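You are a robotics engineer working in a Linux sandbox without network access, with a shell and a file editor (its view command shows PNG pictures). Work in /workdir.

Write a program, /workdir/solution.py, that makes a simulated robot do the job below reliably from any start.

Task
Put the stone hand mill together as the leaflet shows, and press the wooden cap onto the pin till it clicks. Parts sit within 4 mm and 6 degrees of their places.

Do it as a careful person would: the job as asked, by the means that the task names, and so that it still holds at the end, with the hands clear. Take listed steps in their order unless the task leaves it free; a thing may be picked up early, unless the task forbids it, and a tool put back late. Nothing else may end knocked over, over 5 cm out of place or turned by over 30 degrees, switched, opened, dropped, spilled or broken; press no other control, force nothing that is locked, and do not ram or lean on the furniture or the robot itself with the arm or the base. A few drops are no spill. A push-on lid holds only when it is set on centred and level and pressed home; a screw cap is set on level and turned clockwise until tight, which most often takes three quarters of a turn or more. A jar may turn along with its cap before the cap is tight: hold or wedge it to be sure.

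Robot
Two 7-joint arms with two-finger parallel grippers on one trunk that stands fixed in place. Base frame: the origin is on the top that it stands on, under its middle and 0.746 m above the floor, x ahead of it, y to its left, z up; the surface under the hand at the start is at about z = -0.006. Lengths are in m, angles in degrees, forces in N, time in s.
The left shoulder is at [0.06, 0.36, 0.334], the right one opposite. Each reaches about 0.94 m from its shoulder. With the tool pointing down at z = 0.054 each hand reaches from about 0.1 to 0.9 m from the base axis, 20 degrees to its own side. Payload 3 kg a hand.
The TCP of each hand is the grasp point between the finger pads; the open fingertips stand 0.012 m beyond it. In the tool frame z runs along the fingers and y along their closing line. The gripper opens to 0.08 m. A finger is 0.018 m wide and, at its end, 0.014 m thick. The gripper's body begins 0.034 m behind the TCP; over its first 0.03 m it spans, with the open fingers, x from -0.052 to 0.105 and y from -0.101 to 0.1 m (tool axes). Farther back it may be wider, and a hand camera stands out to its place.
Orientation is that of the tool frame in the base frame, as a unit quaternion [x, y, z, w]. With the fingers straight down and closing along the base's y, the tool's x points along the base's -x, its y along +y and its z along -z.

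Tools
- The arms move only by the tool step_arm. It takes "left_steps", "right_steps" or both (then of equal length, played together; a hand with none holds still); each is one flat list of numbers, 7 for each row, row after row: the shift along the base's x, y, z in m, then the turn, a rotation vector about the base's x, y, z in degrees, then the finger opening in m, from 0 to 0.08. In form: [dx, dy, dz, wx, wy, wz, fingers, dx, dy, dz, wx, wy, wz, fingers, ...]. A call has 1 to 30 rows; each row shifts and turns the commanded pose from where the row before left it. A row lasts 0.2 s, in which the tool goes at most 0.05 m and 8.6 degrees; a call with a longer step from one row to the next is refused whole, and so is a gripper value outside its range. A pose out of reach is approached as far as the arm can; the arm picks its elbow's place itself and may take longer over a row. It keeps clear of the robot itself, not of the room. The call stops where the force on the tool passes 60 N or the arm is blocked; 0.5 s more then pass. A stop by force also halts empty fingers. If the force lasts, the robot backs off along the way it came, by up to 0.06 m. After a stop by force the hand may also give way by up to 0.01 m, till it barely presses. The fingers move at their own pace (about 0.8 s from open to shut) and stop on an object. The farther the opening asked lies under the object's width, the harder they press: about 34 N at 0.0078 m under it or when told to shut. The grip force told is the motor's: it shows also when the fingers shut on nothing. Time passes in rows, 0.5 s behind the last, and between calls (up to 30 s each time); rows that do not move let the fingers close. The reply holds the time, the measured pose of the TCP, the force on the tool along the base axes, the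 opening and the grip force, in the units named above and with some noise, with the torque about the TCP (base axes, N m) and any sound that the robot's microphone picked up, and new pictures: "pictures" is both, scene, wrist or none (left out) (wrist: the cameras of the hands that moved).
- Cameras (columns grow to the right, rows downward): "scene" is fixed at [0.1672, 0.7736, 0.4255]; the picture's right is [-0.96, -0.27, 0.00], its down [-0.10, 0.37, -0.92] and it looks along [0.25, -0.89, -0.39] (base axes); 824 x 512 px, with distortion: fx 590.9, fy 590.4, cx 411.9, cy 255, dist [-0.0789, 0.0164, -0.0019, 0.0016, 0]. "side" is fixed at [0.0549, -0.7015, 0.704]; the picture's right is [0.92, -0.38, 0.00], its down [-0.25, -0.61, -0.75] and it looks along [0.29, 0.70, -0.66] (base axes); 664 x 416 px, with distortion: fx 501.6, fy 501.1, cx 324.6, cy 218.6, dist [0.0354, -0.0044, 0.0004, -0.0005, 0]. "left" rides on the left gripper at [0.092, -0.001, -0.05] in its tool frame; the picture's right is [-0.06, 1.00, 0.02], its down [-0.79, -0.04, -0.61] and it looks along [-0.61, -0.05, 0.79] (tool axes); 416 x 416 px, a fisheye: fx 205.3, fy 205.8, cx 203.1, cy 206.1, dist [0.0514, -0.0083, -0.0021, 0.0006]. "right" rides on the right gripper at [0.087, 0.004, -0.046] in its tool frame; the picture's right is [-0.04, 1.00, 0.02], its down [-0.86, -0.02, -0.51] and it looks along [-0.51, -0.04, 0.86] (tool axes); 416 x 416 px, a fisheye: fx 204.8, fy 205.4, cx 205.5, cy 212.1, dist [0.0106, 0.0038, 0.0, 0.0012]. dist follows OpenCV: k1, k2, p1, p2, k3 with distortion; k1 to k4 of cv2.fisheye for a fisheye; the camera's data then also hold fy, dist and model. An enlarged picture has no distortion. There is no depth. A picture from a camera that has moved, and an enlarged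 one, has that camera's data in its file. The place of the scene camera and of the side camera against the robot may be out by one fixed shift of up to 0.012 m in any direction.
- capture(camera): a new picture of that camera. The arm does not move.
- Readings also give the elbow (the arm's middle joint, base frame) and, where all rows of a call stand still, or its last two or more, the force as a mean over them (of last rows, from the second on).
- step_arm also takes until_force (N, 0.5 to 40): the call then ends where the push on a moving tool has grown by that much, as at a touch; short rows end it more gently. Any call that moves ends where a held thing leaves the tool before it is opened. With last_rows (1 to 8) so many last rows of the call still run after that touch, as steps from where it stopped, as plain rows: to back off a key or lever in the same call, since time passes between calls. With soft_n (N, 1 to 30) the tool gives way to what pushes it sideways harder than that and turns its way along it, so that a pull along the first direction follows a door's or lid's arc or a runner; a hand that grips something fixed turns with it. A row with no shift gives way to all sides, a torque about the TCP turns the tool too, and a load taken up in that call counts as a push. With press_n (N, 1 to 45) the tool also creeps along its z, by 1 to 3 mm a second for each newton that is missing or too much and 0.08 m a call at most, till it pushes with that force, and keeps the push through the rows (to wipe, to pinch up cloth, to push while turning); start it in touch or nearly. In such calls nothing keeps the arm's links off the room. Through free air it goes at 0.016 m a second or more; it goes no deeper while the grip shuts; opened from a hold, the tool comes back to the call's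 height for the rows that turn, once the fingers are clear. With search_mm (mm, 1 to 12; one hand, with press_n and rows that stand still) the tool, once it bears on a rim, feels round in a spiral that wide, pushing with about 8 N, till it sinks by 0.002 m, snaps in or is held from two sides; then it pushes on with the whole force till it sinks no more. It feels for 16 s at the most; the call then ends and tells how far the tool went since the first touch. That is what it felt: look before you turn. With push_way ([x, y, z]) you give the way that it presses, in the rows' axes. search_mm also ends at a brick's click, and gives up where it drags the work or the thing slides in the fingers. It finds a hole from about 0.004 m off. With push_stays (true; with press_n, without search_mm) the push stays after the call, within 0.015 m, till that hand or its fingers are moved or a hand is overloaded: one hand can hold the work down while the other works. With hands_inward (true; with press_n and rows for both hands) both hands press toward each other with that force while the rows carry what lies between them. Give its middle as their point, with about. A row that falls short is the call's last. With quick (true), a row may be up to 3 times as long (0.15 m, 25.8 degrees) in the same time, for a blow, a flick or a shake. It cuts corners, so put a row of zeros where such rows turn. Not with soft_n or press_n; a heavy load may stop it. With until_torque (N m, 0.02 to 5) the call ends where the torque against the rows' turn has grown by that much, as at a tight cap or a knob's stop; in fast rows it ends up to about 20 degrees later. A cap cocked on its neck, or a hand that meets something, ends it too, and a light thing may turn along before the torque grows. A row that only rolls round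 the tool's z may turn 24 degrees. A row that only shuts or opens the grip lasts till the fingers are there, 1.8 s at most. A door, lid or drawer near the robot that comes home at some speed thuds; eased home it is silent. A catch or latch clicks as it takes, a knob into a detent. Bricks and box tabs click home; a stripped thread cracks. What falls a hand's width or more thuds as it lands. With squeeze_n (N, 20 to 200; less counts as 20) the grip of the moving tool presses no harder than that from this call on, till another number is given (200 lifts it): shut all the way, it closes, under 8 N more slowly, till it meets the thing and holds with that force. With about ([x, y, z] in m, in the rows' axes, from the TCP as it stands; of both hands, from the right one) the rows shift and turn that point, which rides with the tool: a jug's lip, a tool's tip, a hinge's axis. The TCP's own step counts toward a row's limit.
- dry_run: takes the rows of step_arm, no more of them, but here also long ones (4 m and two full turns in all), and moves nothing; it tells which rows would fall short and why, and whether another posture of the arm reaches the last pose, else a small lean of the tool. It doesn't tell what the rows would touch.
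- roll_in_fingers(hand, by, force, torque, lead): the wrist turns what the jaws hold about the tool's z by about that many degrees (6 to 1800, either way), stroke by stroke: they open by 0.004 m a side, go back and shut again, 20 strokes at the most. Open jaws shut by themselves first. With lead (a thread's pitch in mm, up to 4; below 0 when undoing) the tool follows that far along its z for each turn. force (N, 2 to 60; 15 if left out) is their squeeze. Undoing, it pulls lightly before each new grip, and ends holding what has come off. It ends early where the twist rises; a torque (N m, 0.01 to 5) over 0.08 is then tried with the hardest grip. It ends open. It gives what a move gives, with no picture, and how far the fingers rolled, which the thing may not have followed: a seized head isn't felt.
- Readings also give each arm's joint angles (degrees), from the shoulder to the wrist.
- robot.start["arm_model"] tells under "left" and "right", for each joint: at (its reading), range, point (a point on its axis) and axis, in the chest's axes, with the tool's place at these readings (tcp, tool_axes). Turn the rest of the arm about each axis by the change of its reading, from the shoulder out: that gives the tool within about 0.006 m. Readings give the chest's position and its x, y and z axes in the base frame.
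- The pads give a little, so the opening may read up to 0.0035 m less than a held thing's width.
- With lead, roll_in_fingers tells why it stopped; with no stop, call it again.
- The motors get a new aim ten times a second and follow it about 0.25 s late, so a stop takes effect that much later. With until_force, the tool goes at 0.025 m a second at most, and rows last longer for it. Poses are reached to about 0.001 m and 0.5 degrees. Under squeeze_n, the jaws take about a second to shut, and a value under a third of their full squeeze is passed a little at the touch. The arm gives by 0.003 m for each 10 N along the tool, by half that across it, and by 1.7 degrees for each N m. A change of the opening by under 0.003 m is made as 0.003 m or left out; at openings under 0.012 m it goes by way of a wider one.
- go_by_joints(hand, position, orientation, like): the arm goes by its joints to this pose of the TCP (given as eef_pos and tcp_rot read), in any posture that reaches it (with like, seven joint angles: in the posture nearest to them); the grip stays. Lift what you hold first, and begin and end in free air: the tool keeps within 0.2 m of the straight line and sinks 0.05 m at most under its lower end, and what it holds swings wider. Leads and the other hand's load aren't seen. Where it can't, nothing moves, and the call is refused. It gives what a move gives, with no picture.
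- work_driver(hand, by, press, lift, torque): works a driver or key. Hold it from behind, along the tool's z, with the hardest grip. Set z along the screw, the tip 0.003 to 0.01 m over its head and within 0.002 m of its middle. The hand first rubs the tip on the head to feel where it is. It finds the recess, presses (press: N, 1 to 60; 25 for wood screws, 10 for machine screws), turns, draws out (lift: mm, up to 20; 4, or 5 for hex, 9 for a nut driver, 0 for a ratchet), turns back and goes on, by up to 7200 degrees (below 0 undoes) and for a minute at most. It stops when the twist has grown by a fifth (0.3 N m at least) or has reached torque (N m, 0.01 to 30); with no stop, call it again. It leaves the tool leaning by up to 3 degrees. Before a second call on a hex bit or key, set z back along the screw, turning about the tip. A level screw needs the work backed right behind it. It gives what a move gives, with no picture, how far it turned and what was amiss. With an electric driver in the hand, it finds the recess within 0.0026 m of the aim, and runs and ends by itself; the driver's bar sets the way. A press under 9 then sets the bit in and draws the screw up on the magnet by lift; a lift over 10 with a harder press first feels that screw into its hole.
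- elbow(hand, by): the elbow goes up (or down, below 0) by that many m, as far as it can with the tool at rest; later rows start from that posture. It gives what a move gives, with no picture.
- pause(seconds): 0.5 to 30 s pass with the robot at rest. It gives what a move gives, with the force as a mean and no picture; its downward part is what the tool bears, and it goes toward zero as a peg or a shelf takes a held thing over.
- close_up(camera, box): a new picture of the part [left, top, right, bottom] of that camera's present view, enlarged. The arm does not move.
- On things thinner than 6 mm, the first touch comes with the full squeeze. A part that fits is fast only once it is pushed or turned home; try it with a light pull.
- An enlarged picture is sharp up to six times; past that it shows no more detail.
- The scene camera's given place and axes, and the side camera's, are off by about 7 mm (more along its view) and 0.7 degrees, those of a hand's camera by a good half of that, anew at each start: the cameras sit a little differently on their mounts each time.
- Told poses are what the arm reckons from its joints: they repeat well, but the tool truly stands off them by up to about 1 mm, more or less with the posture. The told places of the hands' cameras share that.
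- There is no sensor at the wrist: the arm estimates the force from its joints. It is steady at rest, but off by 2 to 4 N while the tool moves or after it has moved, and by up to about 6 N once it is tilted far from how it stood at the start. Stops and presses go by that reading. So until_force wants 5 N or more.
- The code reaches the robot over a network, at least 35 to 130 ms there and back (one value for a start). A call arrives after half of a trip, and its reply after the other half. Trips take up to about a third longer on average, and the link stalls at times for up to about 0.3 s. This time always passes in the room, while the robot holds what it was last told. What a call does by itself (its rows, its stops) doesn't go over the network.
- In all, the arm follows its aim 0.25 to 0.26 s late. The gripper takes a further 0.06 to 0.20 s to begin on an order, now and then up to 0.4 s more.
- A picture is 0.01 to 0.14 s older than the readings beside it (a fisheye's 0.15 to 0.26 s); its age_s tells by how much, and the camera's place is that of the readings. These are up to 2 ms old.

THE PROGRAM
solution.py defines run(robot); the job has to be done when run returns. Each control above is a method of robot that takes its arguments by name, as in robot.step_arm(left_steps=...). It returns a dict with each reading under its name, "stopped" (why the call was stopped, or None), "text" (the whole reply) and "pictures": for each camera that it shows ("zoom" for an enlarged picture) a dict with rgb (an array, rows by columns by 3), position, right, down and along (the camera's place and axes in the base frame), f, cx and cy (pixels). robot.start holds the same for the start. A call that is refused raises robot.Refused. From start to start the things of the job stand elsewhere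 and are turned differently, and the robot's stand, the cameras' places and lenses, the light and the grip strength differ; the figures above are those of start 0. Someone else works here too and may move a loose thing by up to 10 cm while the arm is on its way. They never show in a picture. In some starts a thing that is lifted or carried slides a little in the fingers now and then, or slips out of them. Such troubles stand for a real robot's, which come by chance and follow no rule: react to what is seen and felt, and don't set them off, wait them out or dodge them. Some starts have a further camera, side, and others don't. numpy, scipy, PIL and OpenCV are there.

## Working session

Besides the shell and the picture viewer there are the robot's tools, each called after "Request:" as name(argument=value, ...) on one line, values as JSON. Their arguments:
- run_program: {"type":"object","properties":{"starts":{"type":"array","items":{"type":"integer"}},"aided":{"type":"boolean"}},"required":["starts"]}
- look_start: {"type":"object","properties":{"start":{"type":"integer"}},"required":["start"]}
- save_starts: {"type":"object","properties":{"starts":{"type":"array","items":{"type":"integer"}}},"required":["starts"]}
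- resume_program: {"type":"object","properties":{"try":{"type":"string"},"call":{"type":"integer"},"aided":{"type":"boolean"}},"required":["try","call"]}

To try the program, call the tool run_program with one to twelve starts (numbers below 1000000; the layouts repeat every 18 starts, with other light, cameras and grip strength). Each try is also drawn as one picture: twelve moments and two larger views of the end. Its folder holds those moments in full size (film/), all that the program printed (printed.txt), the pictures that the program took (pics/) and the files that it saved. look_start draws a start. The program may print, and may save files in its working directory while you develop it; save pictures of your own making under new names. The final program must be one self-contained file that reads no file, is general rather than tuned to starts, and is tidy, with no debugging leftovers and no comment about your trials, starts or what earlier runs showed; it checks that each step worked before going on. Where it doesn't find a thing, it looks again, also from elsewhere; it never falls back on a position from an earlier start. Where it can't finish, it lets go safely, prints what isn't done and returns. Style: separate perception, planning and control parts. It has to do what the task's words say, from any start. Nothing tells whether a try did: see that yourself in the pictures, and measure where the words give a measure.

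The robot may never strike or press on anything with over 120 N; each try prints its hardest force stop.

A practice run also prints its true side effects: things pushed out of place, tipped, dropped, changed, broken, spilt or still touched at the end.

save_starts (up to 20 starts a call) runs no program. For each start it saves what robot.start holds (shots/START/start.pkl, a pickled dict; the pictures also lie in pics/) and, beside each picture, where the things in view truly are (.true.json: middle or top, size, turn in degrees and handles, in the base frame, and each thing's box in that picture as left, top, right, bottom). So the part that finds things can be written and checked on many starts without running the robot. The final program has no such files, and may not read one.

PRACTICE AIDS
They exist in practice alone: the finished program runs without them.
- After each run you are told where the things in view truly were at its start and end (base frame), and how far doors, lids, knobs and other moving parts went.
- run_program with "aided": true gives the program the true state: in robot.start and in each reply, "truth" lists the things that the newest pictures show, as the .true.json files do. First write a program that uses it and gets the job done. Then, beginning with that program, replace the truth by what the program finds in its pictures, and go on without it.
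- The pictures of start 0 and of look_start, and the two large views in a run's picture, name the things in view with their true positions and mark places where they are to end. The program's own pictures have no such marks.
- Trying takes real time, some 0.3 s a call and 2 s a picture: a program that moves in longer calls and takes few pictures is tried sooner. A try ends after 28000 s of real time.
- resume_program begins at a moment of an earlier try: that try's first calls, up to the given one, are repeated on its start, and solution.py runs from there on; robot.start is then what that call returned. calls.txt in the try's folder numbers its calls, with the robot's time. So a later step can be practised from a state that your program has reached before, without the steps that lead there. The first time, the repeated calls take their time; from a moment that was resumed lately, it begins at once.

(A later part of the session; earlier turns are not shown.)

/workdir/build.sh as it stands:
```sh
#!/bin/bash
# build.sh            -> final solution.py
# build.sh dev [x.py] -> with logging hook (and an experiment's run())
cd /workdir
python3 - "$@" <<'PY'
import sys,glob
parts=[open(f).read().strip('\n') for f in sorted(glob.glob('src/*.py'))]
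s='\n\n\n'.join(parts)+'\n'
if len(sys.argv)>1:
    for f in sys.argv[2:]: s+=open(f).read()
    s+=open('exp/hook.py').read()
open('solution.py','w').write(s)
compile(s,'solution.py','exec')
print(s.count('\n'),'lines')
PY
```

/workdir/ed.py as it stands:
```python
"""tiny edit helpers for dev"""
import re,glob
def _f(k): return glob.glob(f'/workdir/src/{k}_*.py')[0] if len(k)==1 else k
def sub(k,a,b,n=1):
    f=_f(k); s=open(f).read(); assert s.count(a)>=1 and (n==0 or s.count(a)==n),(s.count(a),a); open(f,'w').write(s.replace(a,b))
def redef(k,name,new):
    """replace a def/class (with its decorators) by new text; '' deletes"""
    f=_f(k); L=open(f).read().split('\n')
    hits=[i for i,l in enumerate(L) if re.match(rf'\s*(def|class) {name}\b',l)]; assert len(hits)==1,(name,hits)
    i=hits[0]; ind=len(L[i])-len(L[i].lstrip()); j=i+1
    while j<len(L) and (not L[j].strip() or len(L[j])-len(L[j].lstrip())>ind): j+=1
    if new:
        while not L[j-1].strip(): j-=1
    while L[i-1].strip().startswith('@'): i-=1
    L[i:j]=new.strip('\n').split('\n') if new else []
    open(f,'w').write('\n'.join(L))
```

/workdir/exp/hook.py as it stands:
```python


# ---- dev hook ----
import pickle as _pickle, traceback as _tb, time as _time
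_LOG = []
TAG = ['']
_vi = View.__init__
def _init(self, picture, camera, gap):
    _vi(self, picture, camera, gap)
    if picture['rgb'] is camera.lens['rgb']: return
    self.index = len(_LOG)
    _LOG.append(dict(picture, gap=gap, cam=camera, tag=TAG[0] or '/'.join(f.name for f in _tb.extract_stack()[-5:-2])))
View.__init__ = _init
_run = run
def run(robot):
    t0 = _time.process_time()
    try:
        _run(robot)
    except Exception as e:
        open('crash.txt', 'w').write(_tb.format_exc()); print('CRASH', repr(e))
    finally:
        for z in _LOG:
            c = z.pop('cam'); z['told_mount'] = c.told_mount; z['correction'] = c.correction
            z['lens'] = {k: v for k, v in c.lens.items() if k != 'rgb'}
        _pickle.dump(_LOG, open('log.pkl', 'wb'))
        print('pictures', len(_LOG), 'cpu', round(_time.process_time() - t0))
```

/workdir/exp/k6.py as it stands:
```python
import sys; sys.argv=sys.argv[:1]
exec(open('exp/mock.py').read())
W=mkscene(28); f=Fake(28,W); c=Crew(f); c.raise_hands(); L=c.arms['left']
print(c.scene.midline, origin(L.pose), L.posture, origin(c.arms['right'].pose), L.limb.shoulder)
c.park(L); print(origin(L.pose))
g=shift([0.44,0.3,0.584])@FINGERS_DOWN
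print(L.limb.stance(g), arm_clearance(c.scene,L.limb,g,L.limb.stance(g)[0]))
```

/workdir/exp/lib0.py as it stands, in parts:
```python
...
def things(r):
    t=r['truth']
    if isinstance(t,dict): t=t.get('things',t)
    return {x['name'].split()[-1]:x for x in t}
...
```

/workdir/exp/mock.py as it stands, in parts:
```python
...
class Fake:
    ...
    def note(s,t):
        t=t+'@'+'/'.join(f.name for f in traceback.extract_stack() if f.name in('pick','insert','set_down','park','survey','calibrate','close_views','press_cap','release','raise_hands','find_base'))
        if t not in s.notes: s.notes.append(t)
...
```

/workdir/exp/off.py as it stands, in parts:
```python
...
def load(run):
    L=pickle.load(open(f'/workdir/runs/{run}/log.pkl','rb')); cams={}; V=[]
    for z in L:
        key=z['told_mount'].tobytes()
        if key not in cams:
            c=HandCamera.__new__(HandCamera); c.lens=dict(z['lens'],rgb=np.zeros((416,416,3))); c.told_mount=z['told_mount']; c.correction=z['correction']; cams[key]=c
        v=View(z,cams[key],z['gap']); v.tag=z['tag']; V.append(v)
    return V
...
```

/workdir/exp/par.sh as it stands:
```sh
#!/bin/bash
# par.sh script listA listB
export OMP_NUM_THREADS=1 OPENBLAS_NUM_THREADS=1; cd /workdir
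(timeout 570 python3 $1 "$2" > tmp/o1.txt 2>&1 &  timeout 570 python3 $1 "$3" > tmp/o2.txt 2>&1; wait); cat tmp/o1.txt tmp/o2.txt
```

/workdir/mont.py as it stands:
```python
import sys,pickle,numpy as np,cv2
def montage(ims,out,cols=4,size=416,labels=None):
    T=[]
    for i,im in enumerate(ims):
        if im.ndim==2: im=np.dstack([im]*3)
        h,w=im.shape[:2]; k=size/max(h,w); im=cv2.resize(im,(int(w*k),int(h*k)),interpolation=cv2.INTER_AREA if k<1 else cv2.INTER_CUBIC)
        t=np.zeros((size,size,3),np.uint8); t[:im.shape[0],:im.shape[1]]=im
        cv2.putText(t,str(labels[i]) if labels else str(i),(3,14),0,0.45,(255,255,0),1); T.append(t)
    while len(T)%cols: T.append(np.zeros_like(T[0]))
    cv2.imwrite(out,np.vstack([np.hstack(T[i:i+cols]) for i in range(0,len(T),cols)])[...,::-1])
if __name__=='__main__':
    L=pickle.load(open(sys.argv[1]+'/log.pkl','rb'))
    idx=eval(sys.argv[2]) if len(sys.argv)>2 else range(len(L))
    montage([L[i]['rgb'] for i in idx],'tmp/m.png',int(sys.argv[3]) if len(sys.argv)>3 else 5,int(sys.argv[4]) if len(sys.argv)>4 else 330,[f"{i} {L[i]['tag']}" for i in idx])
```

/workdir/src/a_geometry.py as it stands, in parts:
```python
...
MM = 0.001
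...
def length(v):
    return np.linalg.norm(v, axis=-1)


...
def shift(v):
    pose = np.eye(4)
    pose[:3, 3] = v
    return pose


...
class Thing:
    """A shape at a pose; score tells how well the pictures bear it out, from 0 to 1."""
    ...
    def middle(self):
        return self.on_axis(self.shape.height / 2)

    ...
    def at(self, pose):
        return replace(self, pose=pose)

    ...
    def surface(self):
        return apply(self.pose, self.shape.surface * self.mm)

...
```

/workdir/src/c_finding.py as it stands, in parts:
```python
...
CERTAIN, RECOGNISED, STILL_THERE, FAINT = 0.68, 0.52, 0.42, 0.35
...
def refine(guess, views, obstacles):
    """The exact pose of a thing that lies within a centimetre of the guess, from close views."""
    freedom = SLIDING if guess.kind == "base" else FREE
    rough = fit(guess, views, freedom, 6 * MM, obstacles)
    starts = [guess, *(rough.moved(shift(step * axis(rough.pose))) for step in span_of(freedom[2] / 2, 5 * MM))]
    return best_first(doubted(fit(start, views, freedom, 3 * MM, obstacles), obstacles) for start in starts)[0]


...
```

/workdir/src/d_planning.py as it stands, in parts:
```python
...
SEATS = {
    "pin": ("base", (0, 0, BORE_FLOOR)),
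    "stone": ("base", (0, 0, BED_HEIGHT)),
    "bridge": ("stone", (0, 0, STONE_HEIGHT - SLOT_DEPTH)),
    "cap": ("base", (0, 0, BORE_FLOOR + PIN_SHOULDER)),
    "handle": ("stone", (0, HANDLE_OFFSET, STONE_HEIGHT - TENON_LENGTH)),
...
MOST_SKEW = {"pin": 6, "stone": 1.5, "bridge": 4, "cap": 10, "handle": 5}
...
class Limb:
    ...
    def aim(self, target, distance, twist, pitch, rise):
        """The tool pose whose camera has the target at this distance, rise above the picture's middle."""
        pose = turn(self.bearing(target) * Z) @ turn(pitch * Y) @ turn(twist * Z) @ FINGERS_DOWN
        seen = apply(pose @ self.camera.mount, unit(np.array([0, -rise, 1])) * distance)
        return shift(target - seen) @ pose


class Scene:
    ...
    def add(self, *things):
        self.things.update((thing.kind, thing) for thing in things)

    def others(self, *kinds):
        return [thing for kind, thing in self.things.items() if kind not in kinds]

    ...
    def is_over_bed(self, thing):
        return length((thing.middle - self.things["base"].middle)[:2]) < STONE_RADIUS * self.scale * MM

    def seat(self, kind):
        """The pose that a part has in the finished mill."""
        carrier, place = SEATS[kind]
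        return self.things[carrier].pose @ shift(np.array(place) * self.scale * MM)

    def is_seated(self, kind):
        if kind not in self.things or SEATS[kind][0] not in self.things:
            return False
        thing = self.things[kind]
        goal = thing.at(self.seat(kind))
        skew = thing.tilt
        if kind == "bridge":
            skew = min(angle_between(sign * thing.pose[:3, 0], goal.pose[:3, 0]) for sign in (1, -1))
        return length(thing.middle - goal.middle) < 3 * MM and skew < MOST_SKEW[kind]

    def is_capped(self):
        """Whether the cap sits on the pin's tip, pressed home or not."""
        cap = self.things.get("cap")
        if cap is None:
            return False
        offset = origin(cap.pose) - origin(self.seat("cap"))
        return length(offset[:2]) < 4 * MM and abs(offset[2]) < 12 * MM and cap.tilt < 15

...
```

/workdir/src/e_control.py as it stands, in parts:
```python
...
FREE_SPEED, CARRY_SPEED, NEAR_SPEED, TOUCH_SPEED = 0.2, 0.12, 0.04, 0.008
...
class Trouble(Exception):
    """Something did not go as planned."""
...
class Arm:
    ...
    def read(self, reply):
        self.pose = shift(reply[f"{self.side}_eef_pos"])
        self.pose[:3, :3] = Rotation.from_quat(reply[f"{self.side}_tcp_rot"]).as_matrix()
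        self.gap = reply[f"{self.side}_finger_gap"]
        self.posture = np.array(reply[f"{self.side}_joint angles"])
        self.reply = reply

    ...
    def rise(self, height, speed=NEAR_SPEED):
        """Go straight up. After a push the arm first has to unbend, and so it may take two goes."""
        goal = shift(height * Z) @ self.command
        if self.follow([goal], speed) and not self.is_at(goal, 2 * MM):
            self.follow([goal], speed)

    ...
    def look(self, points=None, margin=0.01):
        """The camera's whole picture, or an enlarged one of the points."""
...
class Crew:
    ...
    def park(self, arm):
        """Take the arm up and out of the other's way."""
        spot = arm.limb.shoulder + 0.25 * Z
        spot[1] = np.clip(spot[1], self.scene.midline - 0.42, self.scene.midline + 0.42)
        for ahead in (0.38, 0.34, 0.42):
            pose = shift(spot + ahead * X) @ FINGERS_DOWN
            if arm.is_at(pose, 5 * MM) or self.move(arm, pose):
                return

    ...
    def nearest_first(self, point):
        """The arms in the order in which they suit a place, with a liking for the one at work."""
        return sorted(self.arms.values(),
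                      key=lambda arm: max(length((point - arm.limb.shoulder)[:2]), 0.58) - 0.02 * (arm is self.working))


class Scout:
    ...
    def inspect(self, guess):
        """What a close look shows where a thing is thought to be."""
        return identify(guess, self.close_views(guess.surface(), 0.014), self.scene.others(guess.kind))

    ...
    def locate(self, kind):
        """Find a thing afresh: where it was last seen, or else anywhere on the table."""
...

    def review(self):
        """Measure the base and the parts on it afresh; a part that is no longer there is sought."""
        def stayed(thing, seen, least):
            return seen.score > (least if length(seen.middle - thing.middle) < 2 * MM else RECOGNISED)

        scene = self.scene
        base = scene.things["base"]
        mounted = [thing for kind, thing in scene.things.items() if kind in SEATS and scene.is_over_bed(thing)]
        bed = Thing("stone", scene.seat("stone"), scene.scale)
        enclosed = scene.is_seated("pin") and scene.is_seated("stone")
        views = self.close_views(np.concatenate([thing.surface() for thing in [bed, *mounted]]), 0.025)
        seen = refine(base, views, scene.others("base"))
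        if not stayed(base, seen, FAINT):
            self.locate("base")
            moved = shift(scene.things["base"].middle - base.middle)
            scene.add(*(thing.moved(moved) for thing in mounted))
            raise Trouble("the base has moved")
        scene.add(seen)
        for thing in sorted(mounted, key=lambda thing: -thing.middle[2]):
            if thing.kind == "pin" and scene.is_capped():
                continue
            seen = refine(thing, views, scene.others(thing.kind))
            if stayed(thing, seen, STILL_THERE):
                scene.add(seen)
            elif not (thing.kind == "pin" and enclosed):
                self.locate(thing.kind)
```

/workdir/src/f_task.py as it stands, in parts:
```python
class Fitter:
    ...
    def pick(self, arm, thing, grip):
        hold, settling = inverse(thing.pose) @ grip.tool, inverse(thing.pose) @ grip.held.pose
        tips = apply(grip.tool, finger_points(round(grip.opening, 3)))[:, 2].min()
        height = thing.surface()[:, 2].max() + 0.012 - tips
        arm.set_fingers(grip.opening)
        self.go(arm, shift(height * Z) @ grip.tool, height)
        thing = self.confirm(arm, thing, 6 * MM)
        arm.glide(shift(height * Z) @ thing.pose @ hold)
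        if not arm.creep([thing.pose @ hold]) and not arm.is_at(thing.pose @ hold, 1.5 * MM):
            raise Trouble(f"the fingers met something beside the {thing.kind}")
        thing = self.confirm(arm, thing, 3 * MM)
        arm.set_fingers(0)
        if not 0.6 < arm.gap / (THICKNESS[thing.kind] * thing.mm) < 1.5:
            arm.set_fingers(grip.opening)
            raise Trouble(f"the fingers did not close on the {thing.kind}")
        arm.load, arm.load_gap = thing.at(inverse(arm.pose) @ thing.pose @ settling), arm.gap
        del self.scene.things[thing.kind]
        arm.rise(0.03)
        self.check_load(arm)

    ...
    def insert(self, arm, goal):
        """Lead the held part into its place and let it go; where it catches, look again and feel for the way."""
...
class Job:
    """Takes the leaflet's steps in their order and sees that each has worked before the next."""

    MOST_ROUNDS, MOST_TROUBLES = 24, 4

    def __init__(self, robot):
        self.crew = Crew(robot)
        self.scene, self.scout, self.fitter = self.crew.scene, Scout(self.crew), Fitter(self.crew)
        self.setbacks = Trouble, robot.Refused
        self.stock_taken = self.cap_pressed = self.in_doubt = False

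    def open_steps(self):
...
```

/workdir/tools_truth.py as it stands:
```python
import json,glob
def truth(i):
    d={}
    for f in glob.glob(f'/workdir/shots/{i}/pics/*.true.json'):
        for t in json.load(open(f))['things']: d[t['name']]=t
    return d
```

View /workdir/tmp/m.png

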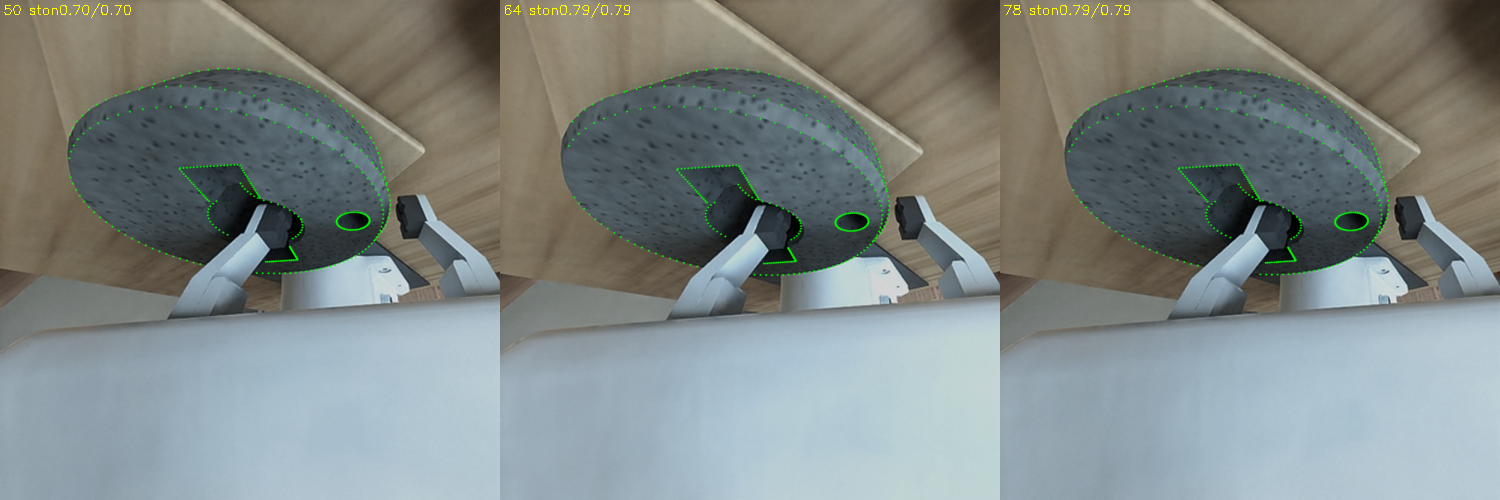

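```bash
cd /workdir && cat > /tmp/p.py <<'EOF'
import sys; sys.path.insert(0,'/workdir')
from ed import *
sub('e','self.scene.midline - 0.42, self.scene.midline + 0.42','self.scene.midline - 0.39, self.scene.midline + 0.39')
sub('f','''        del self.scene.things[thing.kind]
        arm.rise(0.03)
''','''        arm.rise(0.008, TOUCH_SPEED)
        arm.rise(0.022)
        del self.scene.things[thing.kind]
''')
sub('d','''        return length(thing.middle - goal.middle) < 3 * MM and skew < MOST_SKEW[kind]''',
'''        return length((thing.middle - goal.middle) / [4, 4, 3]) < MM and skew < MOST_SKEW[kind]''')
sub('e','''            if thing.kind == "pin" and scene.is_capped():
                continue
            seen = refine(thing, views, scene.others(thing.kind))
            if stayed(thing, seen, STILL_THERE):
                scene.add(seen)
            elif not (thing.kind == "pin" and enclosed):
                self.locate(thing.kind)''','''            if thing.kind == "pin" and enclosed:
                scene.add(thing.at(scene.seat("pin")))
                continue
            seen = refine(thing, views, scene.others(thing.kind))
            if stayed(thing, seen, STILL_THERE):
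                scene.add(seen)
            else:
                self.locate(thing.kind)''')
EOF
python3 /tmp/p.py; ./build.sh; python3 exp/k6.py; grep -h -E "refine pin|track pin" runs/022_start2[1235]/trace.txt runs/021_start20/trace.txt | grep -v " 3[0-9]\.[0-9 ]\]\| 4[0-4]\.[0-9 ]\]" | cut -c1-120
```

```text
1975 lines
-0.1696 [0.5523 0.0896 0.307 ] [ 22.3916   3.7614   6.5017 117.7239  -0.4366  58.5117  29.1561] [ 0.4868 -0.4281  0.3074] [0.06   0.3601 0.3339]
[0.4401 0.2205 0.5841]
(array([  9.5765, -27.1564,  -0.    , 108.6677,   1.8726,  98.5303,   7.    ]), np.float64(0.2161247758854447)) -0.04544896910328222
[298s c192 p48]   refine pin([247.   13.6  61.5] y-30 t0.5 q0.60) 1.2s
[362s c237 p56]   refine pin([246.9  13.9  61.4] y-30 t0.2 q0.69) 1.4s
[461s c300 p67]   track pin([247.9  13.3  61.4] y-18 t0.2 q0.85) 0.2s
[488s c318 p71]   refine pin([247.9  14.4  61.6] y-18 t3.6 q0.44) 1.5s
[526s c341 p75]   track pin([248.   15.5  61.6] y-40 t3.6 q0.75) 0.3s
[313s c190 p48]   refine pin([278.4 119.8  57.9] y15 t0.2 q0.59) 1.4s
[379s c234 p56]   refine pin([278.4 120.1  57.6] y15 t0.9 q0.62) 1.5s
[418s c258 p61]   track pin([278.1 119.3  57.6] y77 t0.9 q0.80) 0.2s
[447s c278 p65]   refine pin([277.7 119.7  58. ] y77 t0.7 q0.53) 1.5s
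[484s c299 p69]   track pin([278.6 119.7  58. ] y68 t0.7 q0.80) 0.2s
[322s c195 p48]   refine pin([275.7  -0.8  67.8] y-15 t0.7 q0.48) 1.2s
[420s c256 p62]   refine pin([275.9  -0.8  67.8] y-15 t0.7 q0.46) 1.3s
[516s c315 p76]   refine pin([275.9  -0.6  68.2] y-15 t0.6 q0.46) 1.3s
[585s c359 p84]   refine pin([276.2   0.1  68. ] y-15 t0.1 q0.62) 1.5s
[840s c508 p110]   track pin([276.2   0.6  68. ] y-9 t0.1 q0.93) 0.2s
[854s c519 p113]   track pin([276.1   0.8  68. ] y-4 t0.1 q0.92) 0.2s
[883s c538 p117]   refine pin([276.5   0.   67.8] y-4 t0.7 q0.55) 1.5s
[927s c562 p121]   track pin([276.7  -1.2  67.8] y-46 t0.7 q0.80) 0.2s
[364s c220 p57]   refine pin([262.4  65.9  55.9] y15 t0.4 q0.47) 1.3s
[434s c262 p65]   refine pin([263.6  65.5  56.5] y15 t0.7 q0.57) 1.4s
[619s c362 p87]   refine pin([263.5  65.3  55.7] y15 t0.3 q0.60) 1.7s
[654s c385 p92]   track pin([263.3  65.4  55.7] y13 t0.3 q0.88) 0.2s
[679s c402 p96]   refine pin([263.4  66.2  55.4] y13 t1.8 q0.45) 1.5s
[711s c420 p100]   track pin([263.4  65.8  55.4] y22 t1.8 q0.73) 0.2s
[345s c225 p57]   refine pin([311.7  54.3  63.3] y15 t1.2 q0.49) 1.3s
[412s c270 p65]   refine pin([313.5  54.3  64.2] y15 t0.4 q0.63) 1.5s
[449s c294 p70]   track pin([312.9  54.3  64.2] y22 t0.4 q0.78) 0.2s
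[475s c313 p74]   refine pin([311.8  54.3  63.8] y22 t1.4 q0.44) 1.4s
[505s c331 p78]   track pin([312.8  55.1  63.8] y12 t1.4 q0.84) 0.2s
```

```bash
cd /workdir && cat exp/off.py exp/show.py; python3 exp/show.py 022_start23 "[46,47,48]" 3 500
```

```text
import sys,pickle,time,glob; sys.path.insert(0,'/workdir')
exec('\n'.join(open(f).read() for f in sorted(glob.glob('/workdir/src/*.py'))))
from mont import montage
from tools_truth import truth
np.set_printoptions(suppress=True,linewidth=200,precision=4)
def draw(view,things,obs=(),k=2):
    im=view.picture['rgb'].astype(np.float32); im=np.clip(im*(120/np.median(im.mean(2)+1))**0.7,0,255).astype(np.uint8)
    im=cv2.resize(im,None,fx=k,fy=k,interpolation=cv2.INTER_CUBIC)
    for t in things:
        p,_=visible_outline(t,view,[o for o in obs if o is not t])
        for u in view.project(p): cv2.circle(im,tuple(np.round(((u+.5)*k-.5)*8).astype(int)),8,(0,255,0),-1,cv2.LINE_AA,3)
    return im
def desc(t): return 'None' if t is None else f"{t.kind} o={np.round(origin(t.pose)*1e3,1)} mid={np.round(t.middle*1e3,1)} yaw={heading(t.pose[:3,0]):.1f} tilt={t.tilt:.1f} s={t.scale:.4f} score={t.score:.2f}"
def load(run):
    L=pickle.load(open(f'/workdir/runs/{run}/log.pkl','rb')); cams={}; V=[]
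    for z in L:
        key=z['told_mount'].tobytes()
        if key not in cams:
            c=HandCamera.__new__(HandCamera); c.lens=dict(z['lens'],rgb=np.zeros((416,416,3))); c.told_mount=z['told_mount']; c.correction=z['correction']; cams[key]=c
        v=View(z,cams[key],z['gap']); v.tag=z['tag']; V.append(v)
    return V
def tr(i): return {k.split()[-1] if 'board' not in k else k.split()[0]:v for k,v in truth(i%18).items()}
# python3 exp/show.py RUN "[idx]" [cols size]  -> tmp/m.png with the fits drawn
exec(open('exp/off.py').read())
V=load(sys.argv[1]); idx=list(eval(sys.argv[2])); ims=[];lab=[]
for i in idx:
    F=[Thing(*f) for f in V[i].picture.get('fits',[])]
    ims.append(draw(V[i],F,F)); lab.append(f"{i} "+' '.join(f'{t.kind[:4]}{t.score:.2f}/{agreement(t,[V[i]],[o for o in F if o is not t]):.2f}' for t in F))
montage(ims,'tmp/m.png',int(sys.argv[3]) if len(sys.argv)>3 else 3,int(sys.argv[4]) if len(sys.argv)>4 else 500,lab)
```

View /workdir/tmp/m.png

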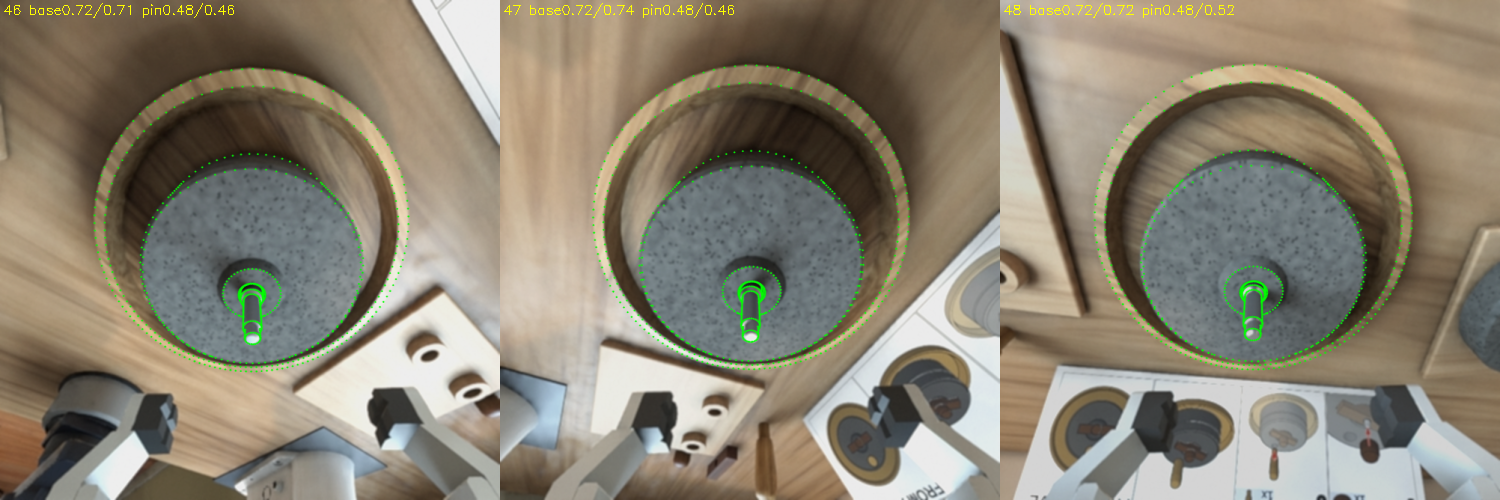

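```bash
cd /workdir && cat > /tmp/p.py <<'EOF'
import sys; sys.path.insert(0,'/workdir')
from ed import *
redef('e','close_views','''
    def close_views(self, subjects, margin):
        """For each subject, given as points: its enlarged pictures from three sides."""
        target = (subjects[0].min(0) + subjects[0].max(0)) / 2
        for arm in self.crew.nearest_first(target):
            way = -1 if (arm.posture * arm.limb.signs)[6] > 0 else 1
            sides = [[arm.look(points, margin) for points in subjects] for twist in (75, 0, -75)
                     if self.aim(arm, target, 0.17, way * twist, 0, 0.08)]
            if len(sides) >= 2:
                return list(zip(*sides))
        return [() for _ in subjects]
''')
sub('e','self.close_views(guess.surface(), 0.014),','self.close_views([guess.surface()], 0.014)[0],')
redef('e','review','''
    def review(self):
        """Measure the base and the parts on it afresh; a part that is no longer there is sought."""
        def stayed(thing, seen, least):
            return seen.score > (least if length(seen.middle - thing.middle) < 2 * MM else RECOGNISED)

        scene = self.scene
        base, bed = scene.things["base"], Thing("stone", scene.seat("stone"), scene.scale)
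        hidden = ["pin"] if scene.is_seated("pin") and scene.is_seated("stone") else []
        mounted = [thing for thing in scene.others(*hidden) if thing.kind in SEATS and scene.is_over_bed(thing)]
        small = [thing for thing in mounted if thing.kind in ("pin", "cap")]
        mill = np.concatenate([thing.surface() for thing in [bed, *mounted]])
        views, *details = self.close_views([mill, *(thing.surface() for thing in small)], 0.025)
        seen = refine(base, views, scene.others("base"))
        if not stayed(base, seen, FAINT):
            self.locate("base")
            moved = shift(scene.things["base"].middle - base.middle)
            scene.add(*(scene.things[kind].moved(moved) for kind in hidden), *(thing.moved(moved) for thing in mounted))
            raise Trouble("the base has moved")
        scene.add(seen)
        scene.add(*(scene.things[kind].at(scene.seat(kind)) for kind in hidden))
        for thing in sorted(mounted, key=lambda thing: -thing.middle[2]):
            seen = refine(thing, dict(zip(small, details)).get(thing, views), scene.others(thing.kind))
            if stayed(thing, seen, STILL_THERE):
                scene.add(seen)
            else:
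                self.locate(thing.kind)
''')
EOF
python3 /tmp/p.py; ./build.sh
cat > exp/absent.py <<'EOF'
exec(open('exp/off.py').read())
for run in eval(sys.argv[1]):
    V=load(run); R=[i for i,v in enumerate(V) if 'review' in v.tag or any(f[0]=='base' for f in v.picture.get('fits',[])) and 'close_views' in v.tag]
    G=[R[i:i+3] for i in range(0,len(R),3)]; out=[]
    final={f[0]:Thing(*f) for g in G for f in V[g[0]].picture['fits']}
    cal=[v for v in V if 'calibrate' in v.tag][1:6:2]
    t=refine(final['pin'],cal,[final['base']]); out.append(f"-pin {t.score:.2f}/{length(t.middle-final['pin'].middle)*1e3:.0f}")
    for g in G:
        F={f[0]:Thing(*f) for f in V[g[0]].picture['fits']}
        out.append('['+' '.join(f"{k[:2]}{t.score:.2f}"[:] for k,t in F.items()).replace('0.','.')+']')
        for k in ('stone','bridge','cap','handle'):
            if k not in F:
                t=refine(final[k],[V[i] for i in g],list(F.values())); out.append(f"-{k} {t.score:.2f}/{length(t.middle-final[k].middle)*1e3:.0f}"); break
    print(run[4:],' '.join(out),flush=True)
EOF
exp/par.sh exp/absent.py "['022_start21','022_start22']" "['022_start25','021_start20']"
```

```text
1974 lines
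start21 -pin 0.13/5 [ba.72 pi.60] -stone 0.17/3 [ba.64 st.74 pi.69] -bridge 0.32/7 [ba.73 br.64 st.70 pi.44] -cap 0.23/18 [ba.70 ca.51 br.66 st.69] -handle 0.18/7 [ba.72 ca.55 br.70 st.68] -handle 0.18/2 [ba.75 ha.75 ca.48 br.66 st.68]
start22 -pin 0.06/3 [ba.74 pi.59] -stone 0.24/2 [ba.65 st.72 pi.62] -bridge 0.32/1 [ba.69 br.64 st.69 pi.53] -cap 0.19/9 [ba.74 ca.57 br.68 st.71] -handle 0.18/6 [ba.74 ca.58 br.69 st.69] -handle 0.20/2 [ba.72 ha.80 ca.62 br.69 st.65]
start25 -pin 0.06/5 [ba.76 pi.47] -stone 0.24/1 [ba.58 st.65 pi.57] -bridge 0.32/2 [ba.75 st.70 pi.60] -bridge 0.32/1 [ba.79 br.63 st.64 pi.45] -cap 0.20/14 [ba.80 ca.60 br.67 st.64] -handle 0.17/2 [ba.79 ca.62 br.67 st.66] -handle 0.18/3 [ba.79 ha.73 ca.63 br.64 st.64]
start20 -pin 0.15/5 [ba.72 pi.49] -stone 0.21/1 [ba.59 st.67 pi.63] -bridge 0.33/1 [ba.69 br.64 st.66 pi.44] -cap 0.19/14 [ba.71 ca.60 br.64 st.67] -handle 0.17/1 [ba.71 ca.60 br.63 st.67] -handle 0.18/5 [ba.71 ha.87 ca.48 br.56 st.63]
```

```bash
cd /workdir && sed -i 's/MOST_TROUBLES = 24, 4/MOST_TROUBLES = 30, 5/' src/f_task.py && exp/par.sh exp/mock.py "[10,28,13]" "[17,12,30]" | cut -c1-210 && ./build.sh dev exp/trace.py
```

```text
10 pR(12:1.0) sL(12:0.4) bR(40:0.8,1.0) cR(12:1.0) hL hR(0:1.0) | The mill is assembled. | ['l limit[7]@set_down', 'l limit[7]@set_down/release'] 106p 314c 10s
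28 pR(12:1.0) sL(12:0.4) bR(40:0.8,1.0) cR(12:1.0) hL hR(0:1.0) | The mill is assembled. | [] 106p 314c 10s
13 pL(12:1.0) sR(12:0.4) bL(25:0.8,1.0) cL(0:1.0) hL(12:1.0) | The mill is assembled. | [] 98p 274c 10s
17 pR(12:1.0) sL(12:0.4) bR bL(25:0.8,0.8) cR(12:1.0) hL(0:1.0) | The mill is assembled. | [] 105p 320c 23s
12 pR(12:1.0) sR(12:0.4) bR(40:0.9,1.0) cR(0:1.0) hR(0:1.0) | The mill is assembled. | [] 99p 268c 6s
30 pR(12:1.0) sR(12:0.4) bR(25:0.8,1.0) cR(0:1.0) hR(0:1.0) | The mill is assembled. | [] 99p 266c 6s
2067 lines
```

Request:
run_program(starts=[28,31,24,30,35,27])

```text
start 28: the program ran to its end; ended at 812 s after 548 calls; force stops 0; side effects: none; picture: runs/027_start28/film.png
truly, at the start (base frame, m): stone mill base middle [0.312, -0.088, 0.026], turned -93.0 degrees; steel pivot pin middle [0.363, -0.265, 0.04], turned 126.0 degrees; upper millstone middle [0.358, 0.152, 0.021], turned -26.0 degrees; wooden bridge middle [0.316, -0.463, 0.006], turned -32.0 degrees; wooden mill handle middle [0.167, -0.261, 0.009], turned 81.0 degrees; wooden pin cap middle [0.387, -0.323, 0.018], turned -103.0 degrees; hand mill leaflet middle [0.603, -0.1, 0.129], turned -100.0 degrees; beech socket board middle [0.313, -0.307, 0.009], turned -95.0 degrees; square beech board middle [0.322, 0.14, 0.001], turned -96.0 degrees
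truly, at the end (base frame, m): stone mill base middle [0.312, -0.089, 0.026], turned -93.0 degrees; steel pivot pin middle [0.312, -0.088, 0.065], turned 166.0 degrees; upper millstone middle [0.312, -0.088, 0.065], turned -59.0 degrees; wooden bridge middle [0.312, -0.088, 0.08], turned 120.0 degrees; wooden mill handle middle [0.356, -0.061, 0.105], turned 124.0 degrees; wooden pin cap middle [0.312, -0.088, 0.102], turned -81.0 degrees
Trouble: the handle does not go into its place.
The mill is assembled.
pictures 124 cpu 137

start 31: the program ran to its end; ended at 674 s after 433 calls; force stops 0; side effects: none; picture: runs/027_start31/film.png
truly, at the start (base frame, m): stone mill base middle [0.264, 0.031, 0.02], turned -106.0 degrees; steel pivot pin middle [0.308, -0.198, 0.033], turned 146.0 degrees; upper millstone middle [0.344, 0.256, 0.016], turned -105.0 degrees; wooden bridge middle [0.376, -0.169, 0.006], turned 62.0 degrees; wooden mill handle middle [0.352, -0.286, 0.036], turned -1.0 degrees; wooden pin cap middle [0.131, -0.239, 0.003], turned 106.0 degrees; hand mill leaflet middle [0.573, 0.026, 0.125], turned -96.0 degrees; square beech board middle [0.313, 0.255, -0.003], turned -95.0 degrees; beech socket board middle [0.257, -0.232, 0.004], turned -101.0 degrees
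truly, at the end (base frame, m): stone mill base middle [0.266, 0.031, 0.02], turned -107.0 degrees; steel pivot pin middle [0.265, 0.031, 0.056], turned 159.0 degrees; upper millstone middle [0.265, 0.031, 0.057], turned -120.0 degrees; wooden bridge middle [0.265, 0.031, 0.07], turned 60.0 degrees; wooden mill handle middle [0.306, 0.008, 0.094], turned 15.0 degrees; wooden pin cap middle [0.265, 0.031, 0.091], turned 16.0 degrees
The mill is assembled.
pictures 106 cpu 136

start 24: the program ran to its end; ended at 975 s after 582 calls; force stops 0; side effects: none; picture: runs/027_start24/film.png
truly, at the start (base frame, m): stone mill base middle [0.351, -0.027, 0.019], turned -92.0 degrees; steel pivot pin middle [0.375, -0.245, 0.032], turned -72.0 degrees; upper millstone middle [0.304, 0.245, 0.016], turned 127.0 degrees; wooden bridge middle [0.242, -0.389, 0.002], turned 96.0 degrees; wooden mill handle middle [0.435, -0.235, 0.035], turned -9.0 degrees; wooden pin cap middle [0.217, -0.265, 0.003], turned -156.0 degrees; hand mill leaflet middle [0.611, 0.006, 0.125], turned -85.0 degrees; beech socket board middle [0.337, -0.291, 0.004], turned -85.0 degrees; square beech board middle [0.28, 0.18, -0.003], turned -82.0 degrees
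truly, at the end (base frame, m): stone mill base middle [0.352, -0.027, 0.019], turned -92.0 degrees; steel pivot pin middle [0.352, -0.027, 0.055], turned -93.0 degrees; upper millstone middle [0.351, -0.026, 0.055], turned 61.0 degrees; wooden bridge middle [0.352, -0.027, 0.068], turned 61.0 degrees; wooden mill handle middle [0.311, -0.004, 0.091], turned 34.0 degrees; wooden pin cap middle [0.352, -0.027, 0.088], turned -70.0 degrees
Trouble: the left arm was stopped on its way.
Trouble: the left arm was stopped on its way.
The mill is assembled.
pictures 127 cpu 228

start 30: the program ran to its end; ended at 804 s after 513 calls; force stops 0; side effects: none; picture: runs/027_start30/film.png
truly, at the start (base frame, m): stone mill base middle [0.32, 0.05, 0.023], turned -94.0 degrees; steel pivot pin middle [0.375, -0.118, 0.037], turned -109.0 degrees; upper millstone middle [0.337, 0.292, 0.02], turned -42.0 degrees; wooden bridge middle [0.476, -0.179, 0.004], turned 90.0 degrees; wooden mill handle middle [0.256, -0.312, 0.007], turned 176.0 degrees; wooden pin cap middle [0.436, -0.287, 0.006], turned 65.0 degrees; hand mill leaflet middle [0.584, 0.145, 0.128], turned -79.0 degrees; beech socket board middle [0.336, -0.166, 0.007], turned -84.0 degrees; square beech board middle [0.305, 0.302, 0.0], turned -103.0 degrees
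truly, at the end (base frame, m): stone mill base middle [0.32, 0.05, 0.023], turned -94.0 degrees; steel pivot pin middle [0.32, 0.05, 0.06], turned -66.0 degrees; upper millstone middle [0.32, 0.051, 0.06], turned -119.0 degrees; wooden bridge middle [0.32, 0.05, 0.074], turned 61.0 degrees; wooden mill handle middle [0.363, 0.027, 0.098], turned 43.0 degrees; wooden pin cap middle [0.32, 0.05, 0.095], turned 135.0 degrees
Trouble: the bridge is no longer where it was.
The mill is assembled.
pictures 122 cpu 156

start 35: the program ran to its end; ended at 825 s after 529 calls; force stops 0; side effects: none; picture: runs/027_start35/film.png
truly, at the start (base frame, m): stone mill base middle [0.28, -0.225, 0.024], turned -115.0 degrees; steel pivot pin middle [0.309, -0.447, 0.037], turned -67.0 degrees; upper millstone middle [0.265, -0.006, 0.02], turned -155.0 degrees; wooden bridge middle [0.131, -0.567, 0.004], turned 137.0 degrees; wooden mill handle middle [0.374, -0.412, 0.041], turned -32.0 degrees; wooden pin cap middle [0.271, -0.552, 0.016], turned -45.0 degrees; hand mill leaflet middle [0.558, -0.29, 0.127], turned -90.0 degrees; beech socket board middle [0.268, -0.496, 0.007], turned -86.0 degrees; square beech board middle [0.285, -0.004, 0.0], turned -97.0 degrees
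truly, at the end (base frame, m): stone mill base middle [0.281, -0.225, 0.024], turned -115.0 degrees; steel pivot pin middle [0.28, -0.225, 0.061], turned -35.0 degrees; upper millstone middle [0.28, -0.225, 0.062], turned 89.0 degrees; wooden bridge middle [0.28, -0.225, 0.076], turned -92.0 degrees; wooden mill handle middle [0.229, -0.224, 0.101], turned -31.0 degrees; wooden pin cap middle [0.28, -0.225, 0.098], turned 25.0 degrees
Trouble: the bridge is no longer where it was.
The mill is assembled.
pictures 122 cpu 169

start 27: the program ran to its end; ended at 702 s after 455 calls; force stops 0; side effects: none; picture: runs/027_start27/film.png
truly, at the start (base frame, m): stone mill base middle [0.318, -0.003, 0.024], turned -79.0 degrees; steel pivot pin middle [0.367, -0.19, 0.039], turned 170.0 degrees; upper millstone middle [0.304, 0.253, 0.019], turned 149.0 degrees; wooden bridge middle [0.252, -0.366, 0.003], turned -167.0 degrees; wooden mill handle middle [0.393, -0.211, 0.053], turned -43.0 degrees; wooden pin cap middle [0.363, -0.377, 0.005], turned -162.0 degrees; hand mill leaflet middle [0.6, -0.007, 0.126], turned -91.0 degrees; square beech board middle [0.282, 0.261, -0.002], turned -111.0 degrees; beech socket board middle [0.315, -0.234, 0.006], turned -94.0 degrees
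truly, at the end (base frame, m): stone mill base middle [0.318, -0.003, 0.024], turned -79.0 degrees; steel pivot pin middle [0.318, -0.003, 0.065], turned 158.0 degrees; upper millstone middle [0.318, -0.002, 0.065], turned 45.0 degrees; wooden bridge middle [0.318, -0.003, 0.08], turned -136.0 degrees; wooden mill handle middle [0.281, 0.036, 0.107], turned 4.0 degrees; wooden pin cap middle [0.318, -0.002, 0.103], turned -139.0 degrees
Trouble: the left arm cannot get to its work.
The mill is assembled.
pictures 107 cpu 134
```

```bash
cd /workdir; cp -r src tmp/src_v2; sed -n '/advance handle/,$p' runs/027_start28/trace.txt | grep -v -E " J |ask \[0. 0. 0.\] err.*gap [0-9.]+  $" | cut -c1-215 | head -64
```

```text
[518s c359 p85] > advance handle
[518s c359 p85]   choose Plan(left cost 12.7 grip 7.5 lean 22>19 stage -> handle([310.  138.4  19.7] y3 t90.0 q0.71)) 1.8s
[518s c359 p85] > pick left handle([ 167.5 -261.3    9.2] y168 t87.0 q0.71)
[536s c364 p85] !! refused it found no way there; nothing moved
[541s c365 p85]     l  ask [-262.8 -221.1 -263.4] err [-0.4  0.1  0.2] z 135.6 F [1.1 0.3 0.2] gap 39.0  
[544s c366 p85]     l  ask [  0.1  -0.1 -84.8] err [ 0.1  0.7 -1.1] z 49.6 F [1.1 1.6 0.9] gap 39.0  
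[544s c368 p86]   track handle([ 167.4 -260.8    9.2] y168 t87.0 q0.73) 0.2s
[546s c369 p86]     l  ask [-0.2  0.3  0.4] err [-0.6 -0.4  0.2] z 50.9 F [ 2.2  1.2 -0.1] gap 39.0  
[551s c370 p86]     l {'until_force': 8} ask [  0.2   0.1 -36.1] err [-0.3 -0.3 -0.7] z 14.0 F [1.2 0.6 0.2] gap 39.0  
[551s c372 p87]   track handle([ 167.6 -260.6    9.2] y168 t87.0 q0.70) 0.2s
[555s c374 p87]     l  ask [0. 0. 8.] err [-0.1 -0.  -0.9] z 21.4 F [ 1.   1.5 -2. ] gap 21.5  
[556s c375 p87]     l  ask [ 0.  0. 22.] err [-0.3  0.2 -0.7] z 43.3 F [-0.1 -0.4 -1.8] gap 21.5  
[556s c378 p88]   find_held handle([ 167.3 -260.9   37.5] y170 t85.6 q0.81) 0.1s
[556s c378 p88] > set_down left handle([310.  138.4  19.7] y3 t90.0 q0.71)
[560s c379 p88]     l  ask [-0.2  0.4 95.7] err [ 0.3  0.3 -0.5] z 139.0 F [ 0.  -0.3 -1. ] gap 21.5  
[566s c382 p88]     l  ask [ -0.2  -0.1 -95. ] err [-0.2 -0.1 -0. ] z 47.0 F [ 1.5 -0.6  2.1] gap 21.5  
[566s c385 p89]   find_held handle([310.  138.5  39.5] y-67 t90.9 q0.82) 0.1s
[569s c386 p89]     l  ask [-0.2 -0.3 -7.7] err [ 0.4 -0.1 -0.4] z 38.9 F [2.  0.4 1.5] gap 21.5  
[571s c387 p89]     l {'until_force': 6} ask [ -0.1   0.  -11.9] err [0.4 0.1 0.1] z 27.4 F [ 1.5 -0.8  0.8] gap 21.0  
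[571s c387 p89] > release left
[573s c389 p89]     l  ask [ 0.  0. 12.] err [ 0.1 -0.   0.6] z 40.0 F [ 1.3 -0.1 -0.1] gap 31.0  
[574s c390 p89]     l  ask [ 0.   0.  20.2] err [-0.2  0.4  0.1] z 59.9 F [ 2.1  0.7 -1.2] gap 31.0  
[574s c390 p89] > locate handle
[578s c392 p89]     l  ask [-0.5  0.3 75.4] err [ 0.   0.  -0.6] z 134.6 F [ 1.7  1.  -0.2] gap 80.0  
[587s c401 p92]   identify handle([310.5 139.1  17.6] y88 t86.4 q0.70) 2.6s
[587s c401 p92] > advance handle
[587s c401 p92]   choose Plan(right cost 11.8 grip 0.6 lean 44>42 final -> handle([356.7 -63.4 104.1] y-150 t0.3 q0.70)) 0.4s
[587s c401 p92] > pick right handle([310.5 139.1  17.6] y88 t86.4 q0.70)
[602s c407 p92]     r  ask [  0.2  -0.  -75.9] err [ 0.3 -0.3  0.1] z 59.8 F [-0.6  3.2  1.5] gap 39.5  
[602s c410 p93]   track handle([310.2 139.5  17.6] y88 t86.4 q0.70) 0.2s
[605s c411 p93]     r  ask [-0.3  0.5 -0. ] err [0.1 0.5 0.4] z 60.1 F [-0.9  2.9  1. ] gap 39.5  
[610s c412 p93]     r {'until_force': 8} ask [ -0.1  -0.2 -34.9] err [0.2 0.4 0.1] z 25.0 F [-2.   2.1 -0.4] gap 39.5  
[610s c414 p94]   track handle([310.4 139.2  17.6] y88 t86.4 q0.64) 0.2s
[614s c416 p94]     r  ask [0. 0. 8.] err [-0.2 -0.3 -0.7] z 32.3 F [-1.4  1.7 -2.7] gap 25.7  
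[615s c417 p94]     r  ask [ 0.  0. 22.] err [-0.1  0.1  0.2] z 55.0 F [-1.   1.7 -2. ] gap 25.7  
[615s c420 p95]   find_held handle([309.9 139.1  47.9] y90 t85.4 q0.78) 0.1s
[615s c420 p95] > insert right handle([356.7 -63.4 103.5] y-150 t0.3 q0.70)
[619s c421 p95]     r  ask [ 0.  -0.1 85.7] err [-0.2  0.4 -0.5] z 140.1 F [-1.5  1.9 -1.1] gap 25.7  
[626s c424 p95]     r  ask [  0.2   0.1 -24.7] err [-0.1  0.3 -0.1] z 174.9 F [-2.3  1.3  1.1] gap 25.7  
[626s c424 p95] > sight right handle
[626s c426 p96]   track stone([313.  -88.2  65.6] y-60 t0.3 q0.65) 0.4s
[626s c428 p97]   find_held handle([353.  -65.  146.6] y-150 t4.1 q0.69) 1.0s
[631s c429 p97]     r  ask [  6.    3.7 -15.5] err [ 0.1  0.2 -0. ] z 159.4 F [-2.6  0.2  1.2] gap 25.7  
[632s c430 p97]     r {'until_force': 8} ask [ -0.   -0.1 -27.6] err [ 0.9  0.6 25.1] z 156.9 F [-1.3  0.8  1.2] gap 25.7  stopped in row 5 (right hand): force
[633s c431 p97]     r  ask [0.  0.  7.5] err [-1.2 -0.9  0.3] z 164.7 F [-2.3  0.  -0.7] gap 25.7  
[634s c432 p97]     r  ask [-0.5 -0.2  6.9] err [ 0.1 -0.6  0.1] z 171.5 F [-2.5 -0.6 -1.1] gap 25.7  
[634s c432 p97] > sight right handle
[634s c434 p98]   track stone([313.9 -88.   65.6] y-60 t0.3 q0.58) 0.4s
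[634s c436 p99]   find_held handle([356.9 -63.3 143.4] y-150 t1.6 q0.70) 0.1s
[638s c437 p99]     r  ask [  0.5   0.7 -11.5] err [-0.4 -0.  -0.6] z 159.4 F [-3.3  0.3  0.6] gap 25.7  
[641s c438 p99]     r {'until_force': 8} ask [  0.2   0.  -27.4] err [-0.6 -0.2  9.9] z 142.3 F [-2.4  0.3  2.2] gap 25.7  stopped in row 14 (right hand): force
[646s c439 p99]     r {'press_n': 8, 'search_mm': 4} ask [0. 0. 0.] err [-1.6 -1.7 -6.2] z 136.1 F [-2.8  1.   3.4] gap 25.7  the right tool went since the first touch: [-0.0019, -0.0017, -0.0062] stopped in row 3 (
[647s c440 p99]     r {'until_force': 6} ask [ 0.   0.  -3.7] err [ 0.  -0.1  3.7] z 136.1 F [-2.7  1.   3. ] gap 25.7  stopped in row 3 (right hand): force
[648s c441 p99]     r  ask [ 0.   0.  28.9] err [-0.3 -0.1 -0.1] z 164.9 F [-2.   0.1  0. ] gap 25.7  
[649s c442 p99]     r  ask [2.4 2.1 7. ] err [0.4 0.2 0. ] z 172.0 F [-2.5  0.3 -0.4] gap 25.7  
[649s c442 p99] > sight right handle
[649s c444 p100]   track stone([313.8 -88.   65.6] y-60 t0.3 q0.60) 0.4s
[649s c446 p101]   find_held handle([359.9 -60.9 143.6] y-150 t3.7 q0.67) 0.1s
[653s c447 p101]     r  ask [  0.1  -0.1 -12.5] err [ 0.6  0.7 -0.2] z 159.3 F [-2.7  1.2  1.6] gap 25.7  
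[655s c448 p101]     r {'until_force': 8} ask [ -0.2  -0.3 -27.6] err [ 0.4  0.6 24.7] z 156.6 F [-1.   0.9  1.7] gap 25.7  stopped in row 6 (right hand): force
[661s c449 p101]     r {'press_n': 8, 'search_mm': 4} ask [0. 0. 0.] err [ -1.9   0.8 -15.7] z 140.9 F [-2.5 -1.1  2.6] gap 26.0  the right tool went since the first touch: [-0.0022, 0.0008, -0.0154] stopped in row 
[662s c450 p101]     r {'until_force': 6} ask [ 0.  0. -9.] err [0. 0. 9.] z 140.9 F [-2.8 -1.1  3.2] gap 26.0  stopped in row 3 (right hand): force
[664s c451 p101]     r  ask [ 0.   0.  23.6] err [ 0.2 -0.6  0.4] z 164.9 F [-2.6 -0.2  0.3] gap 26.0  
[665s c452 p101]     r  ask [ 1.4 -1.2  6.8] err [-0.1  0.  -0.4] z 171.1 F [-2.9  0.9  0.4] gap 26.0  
```

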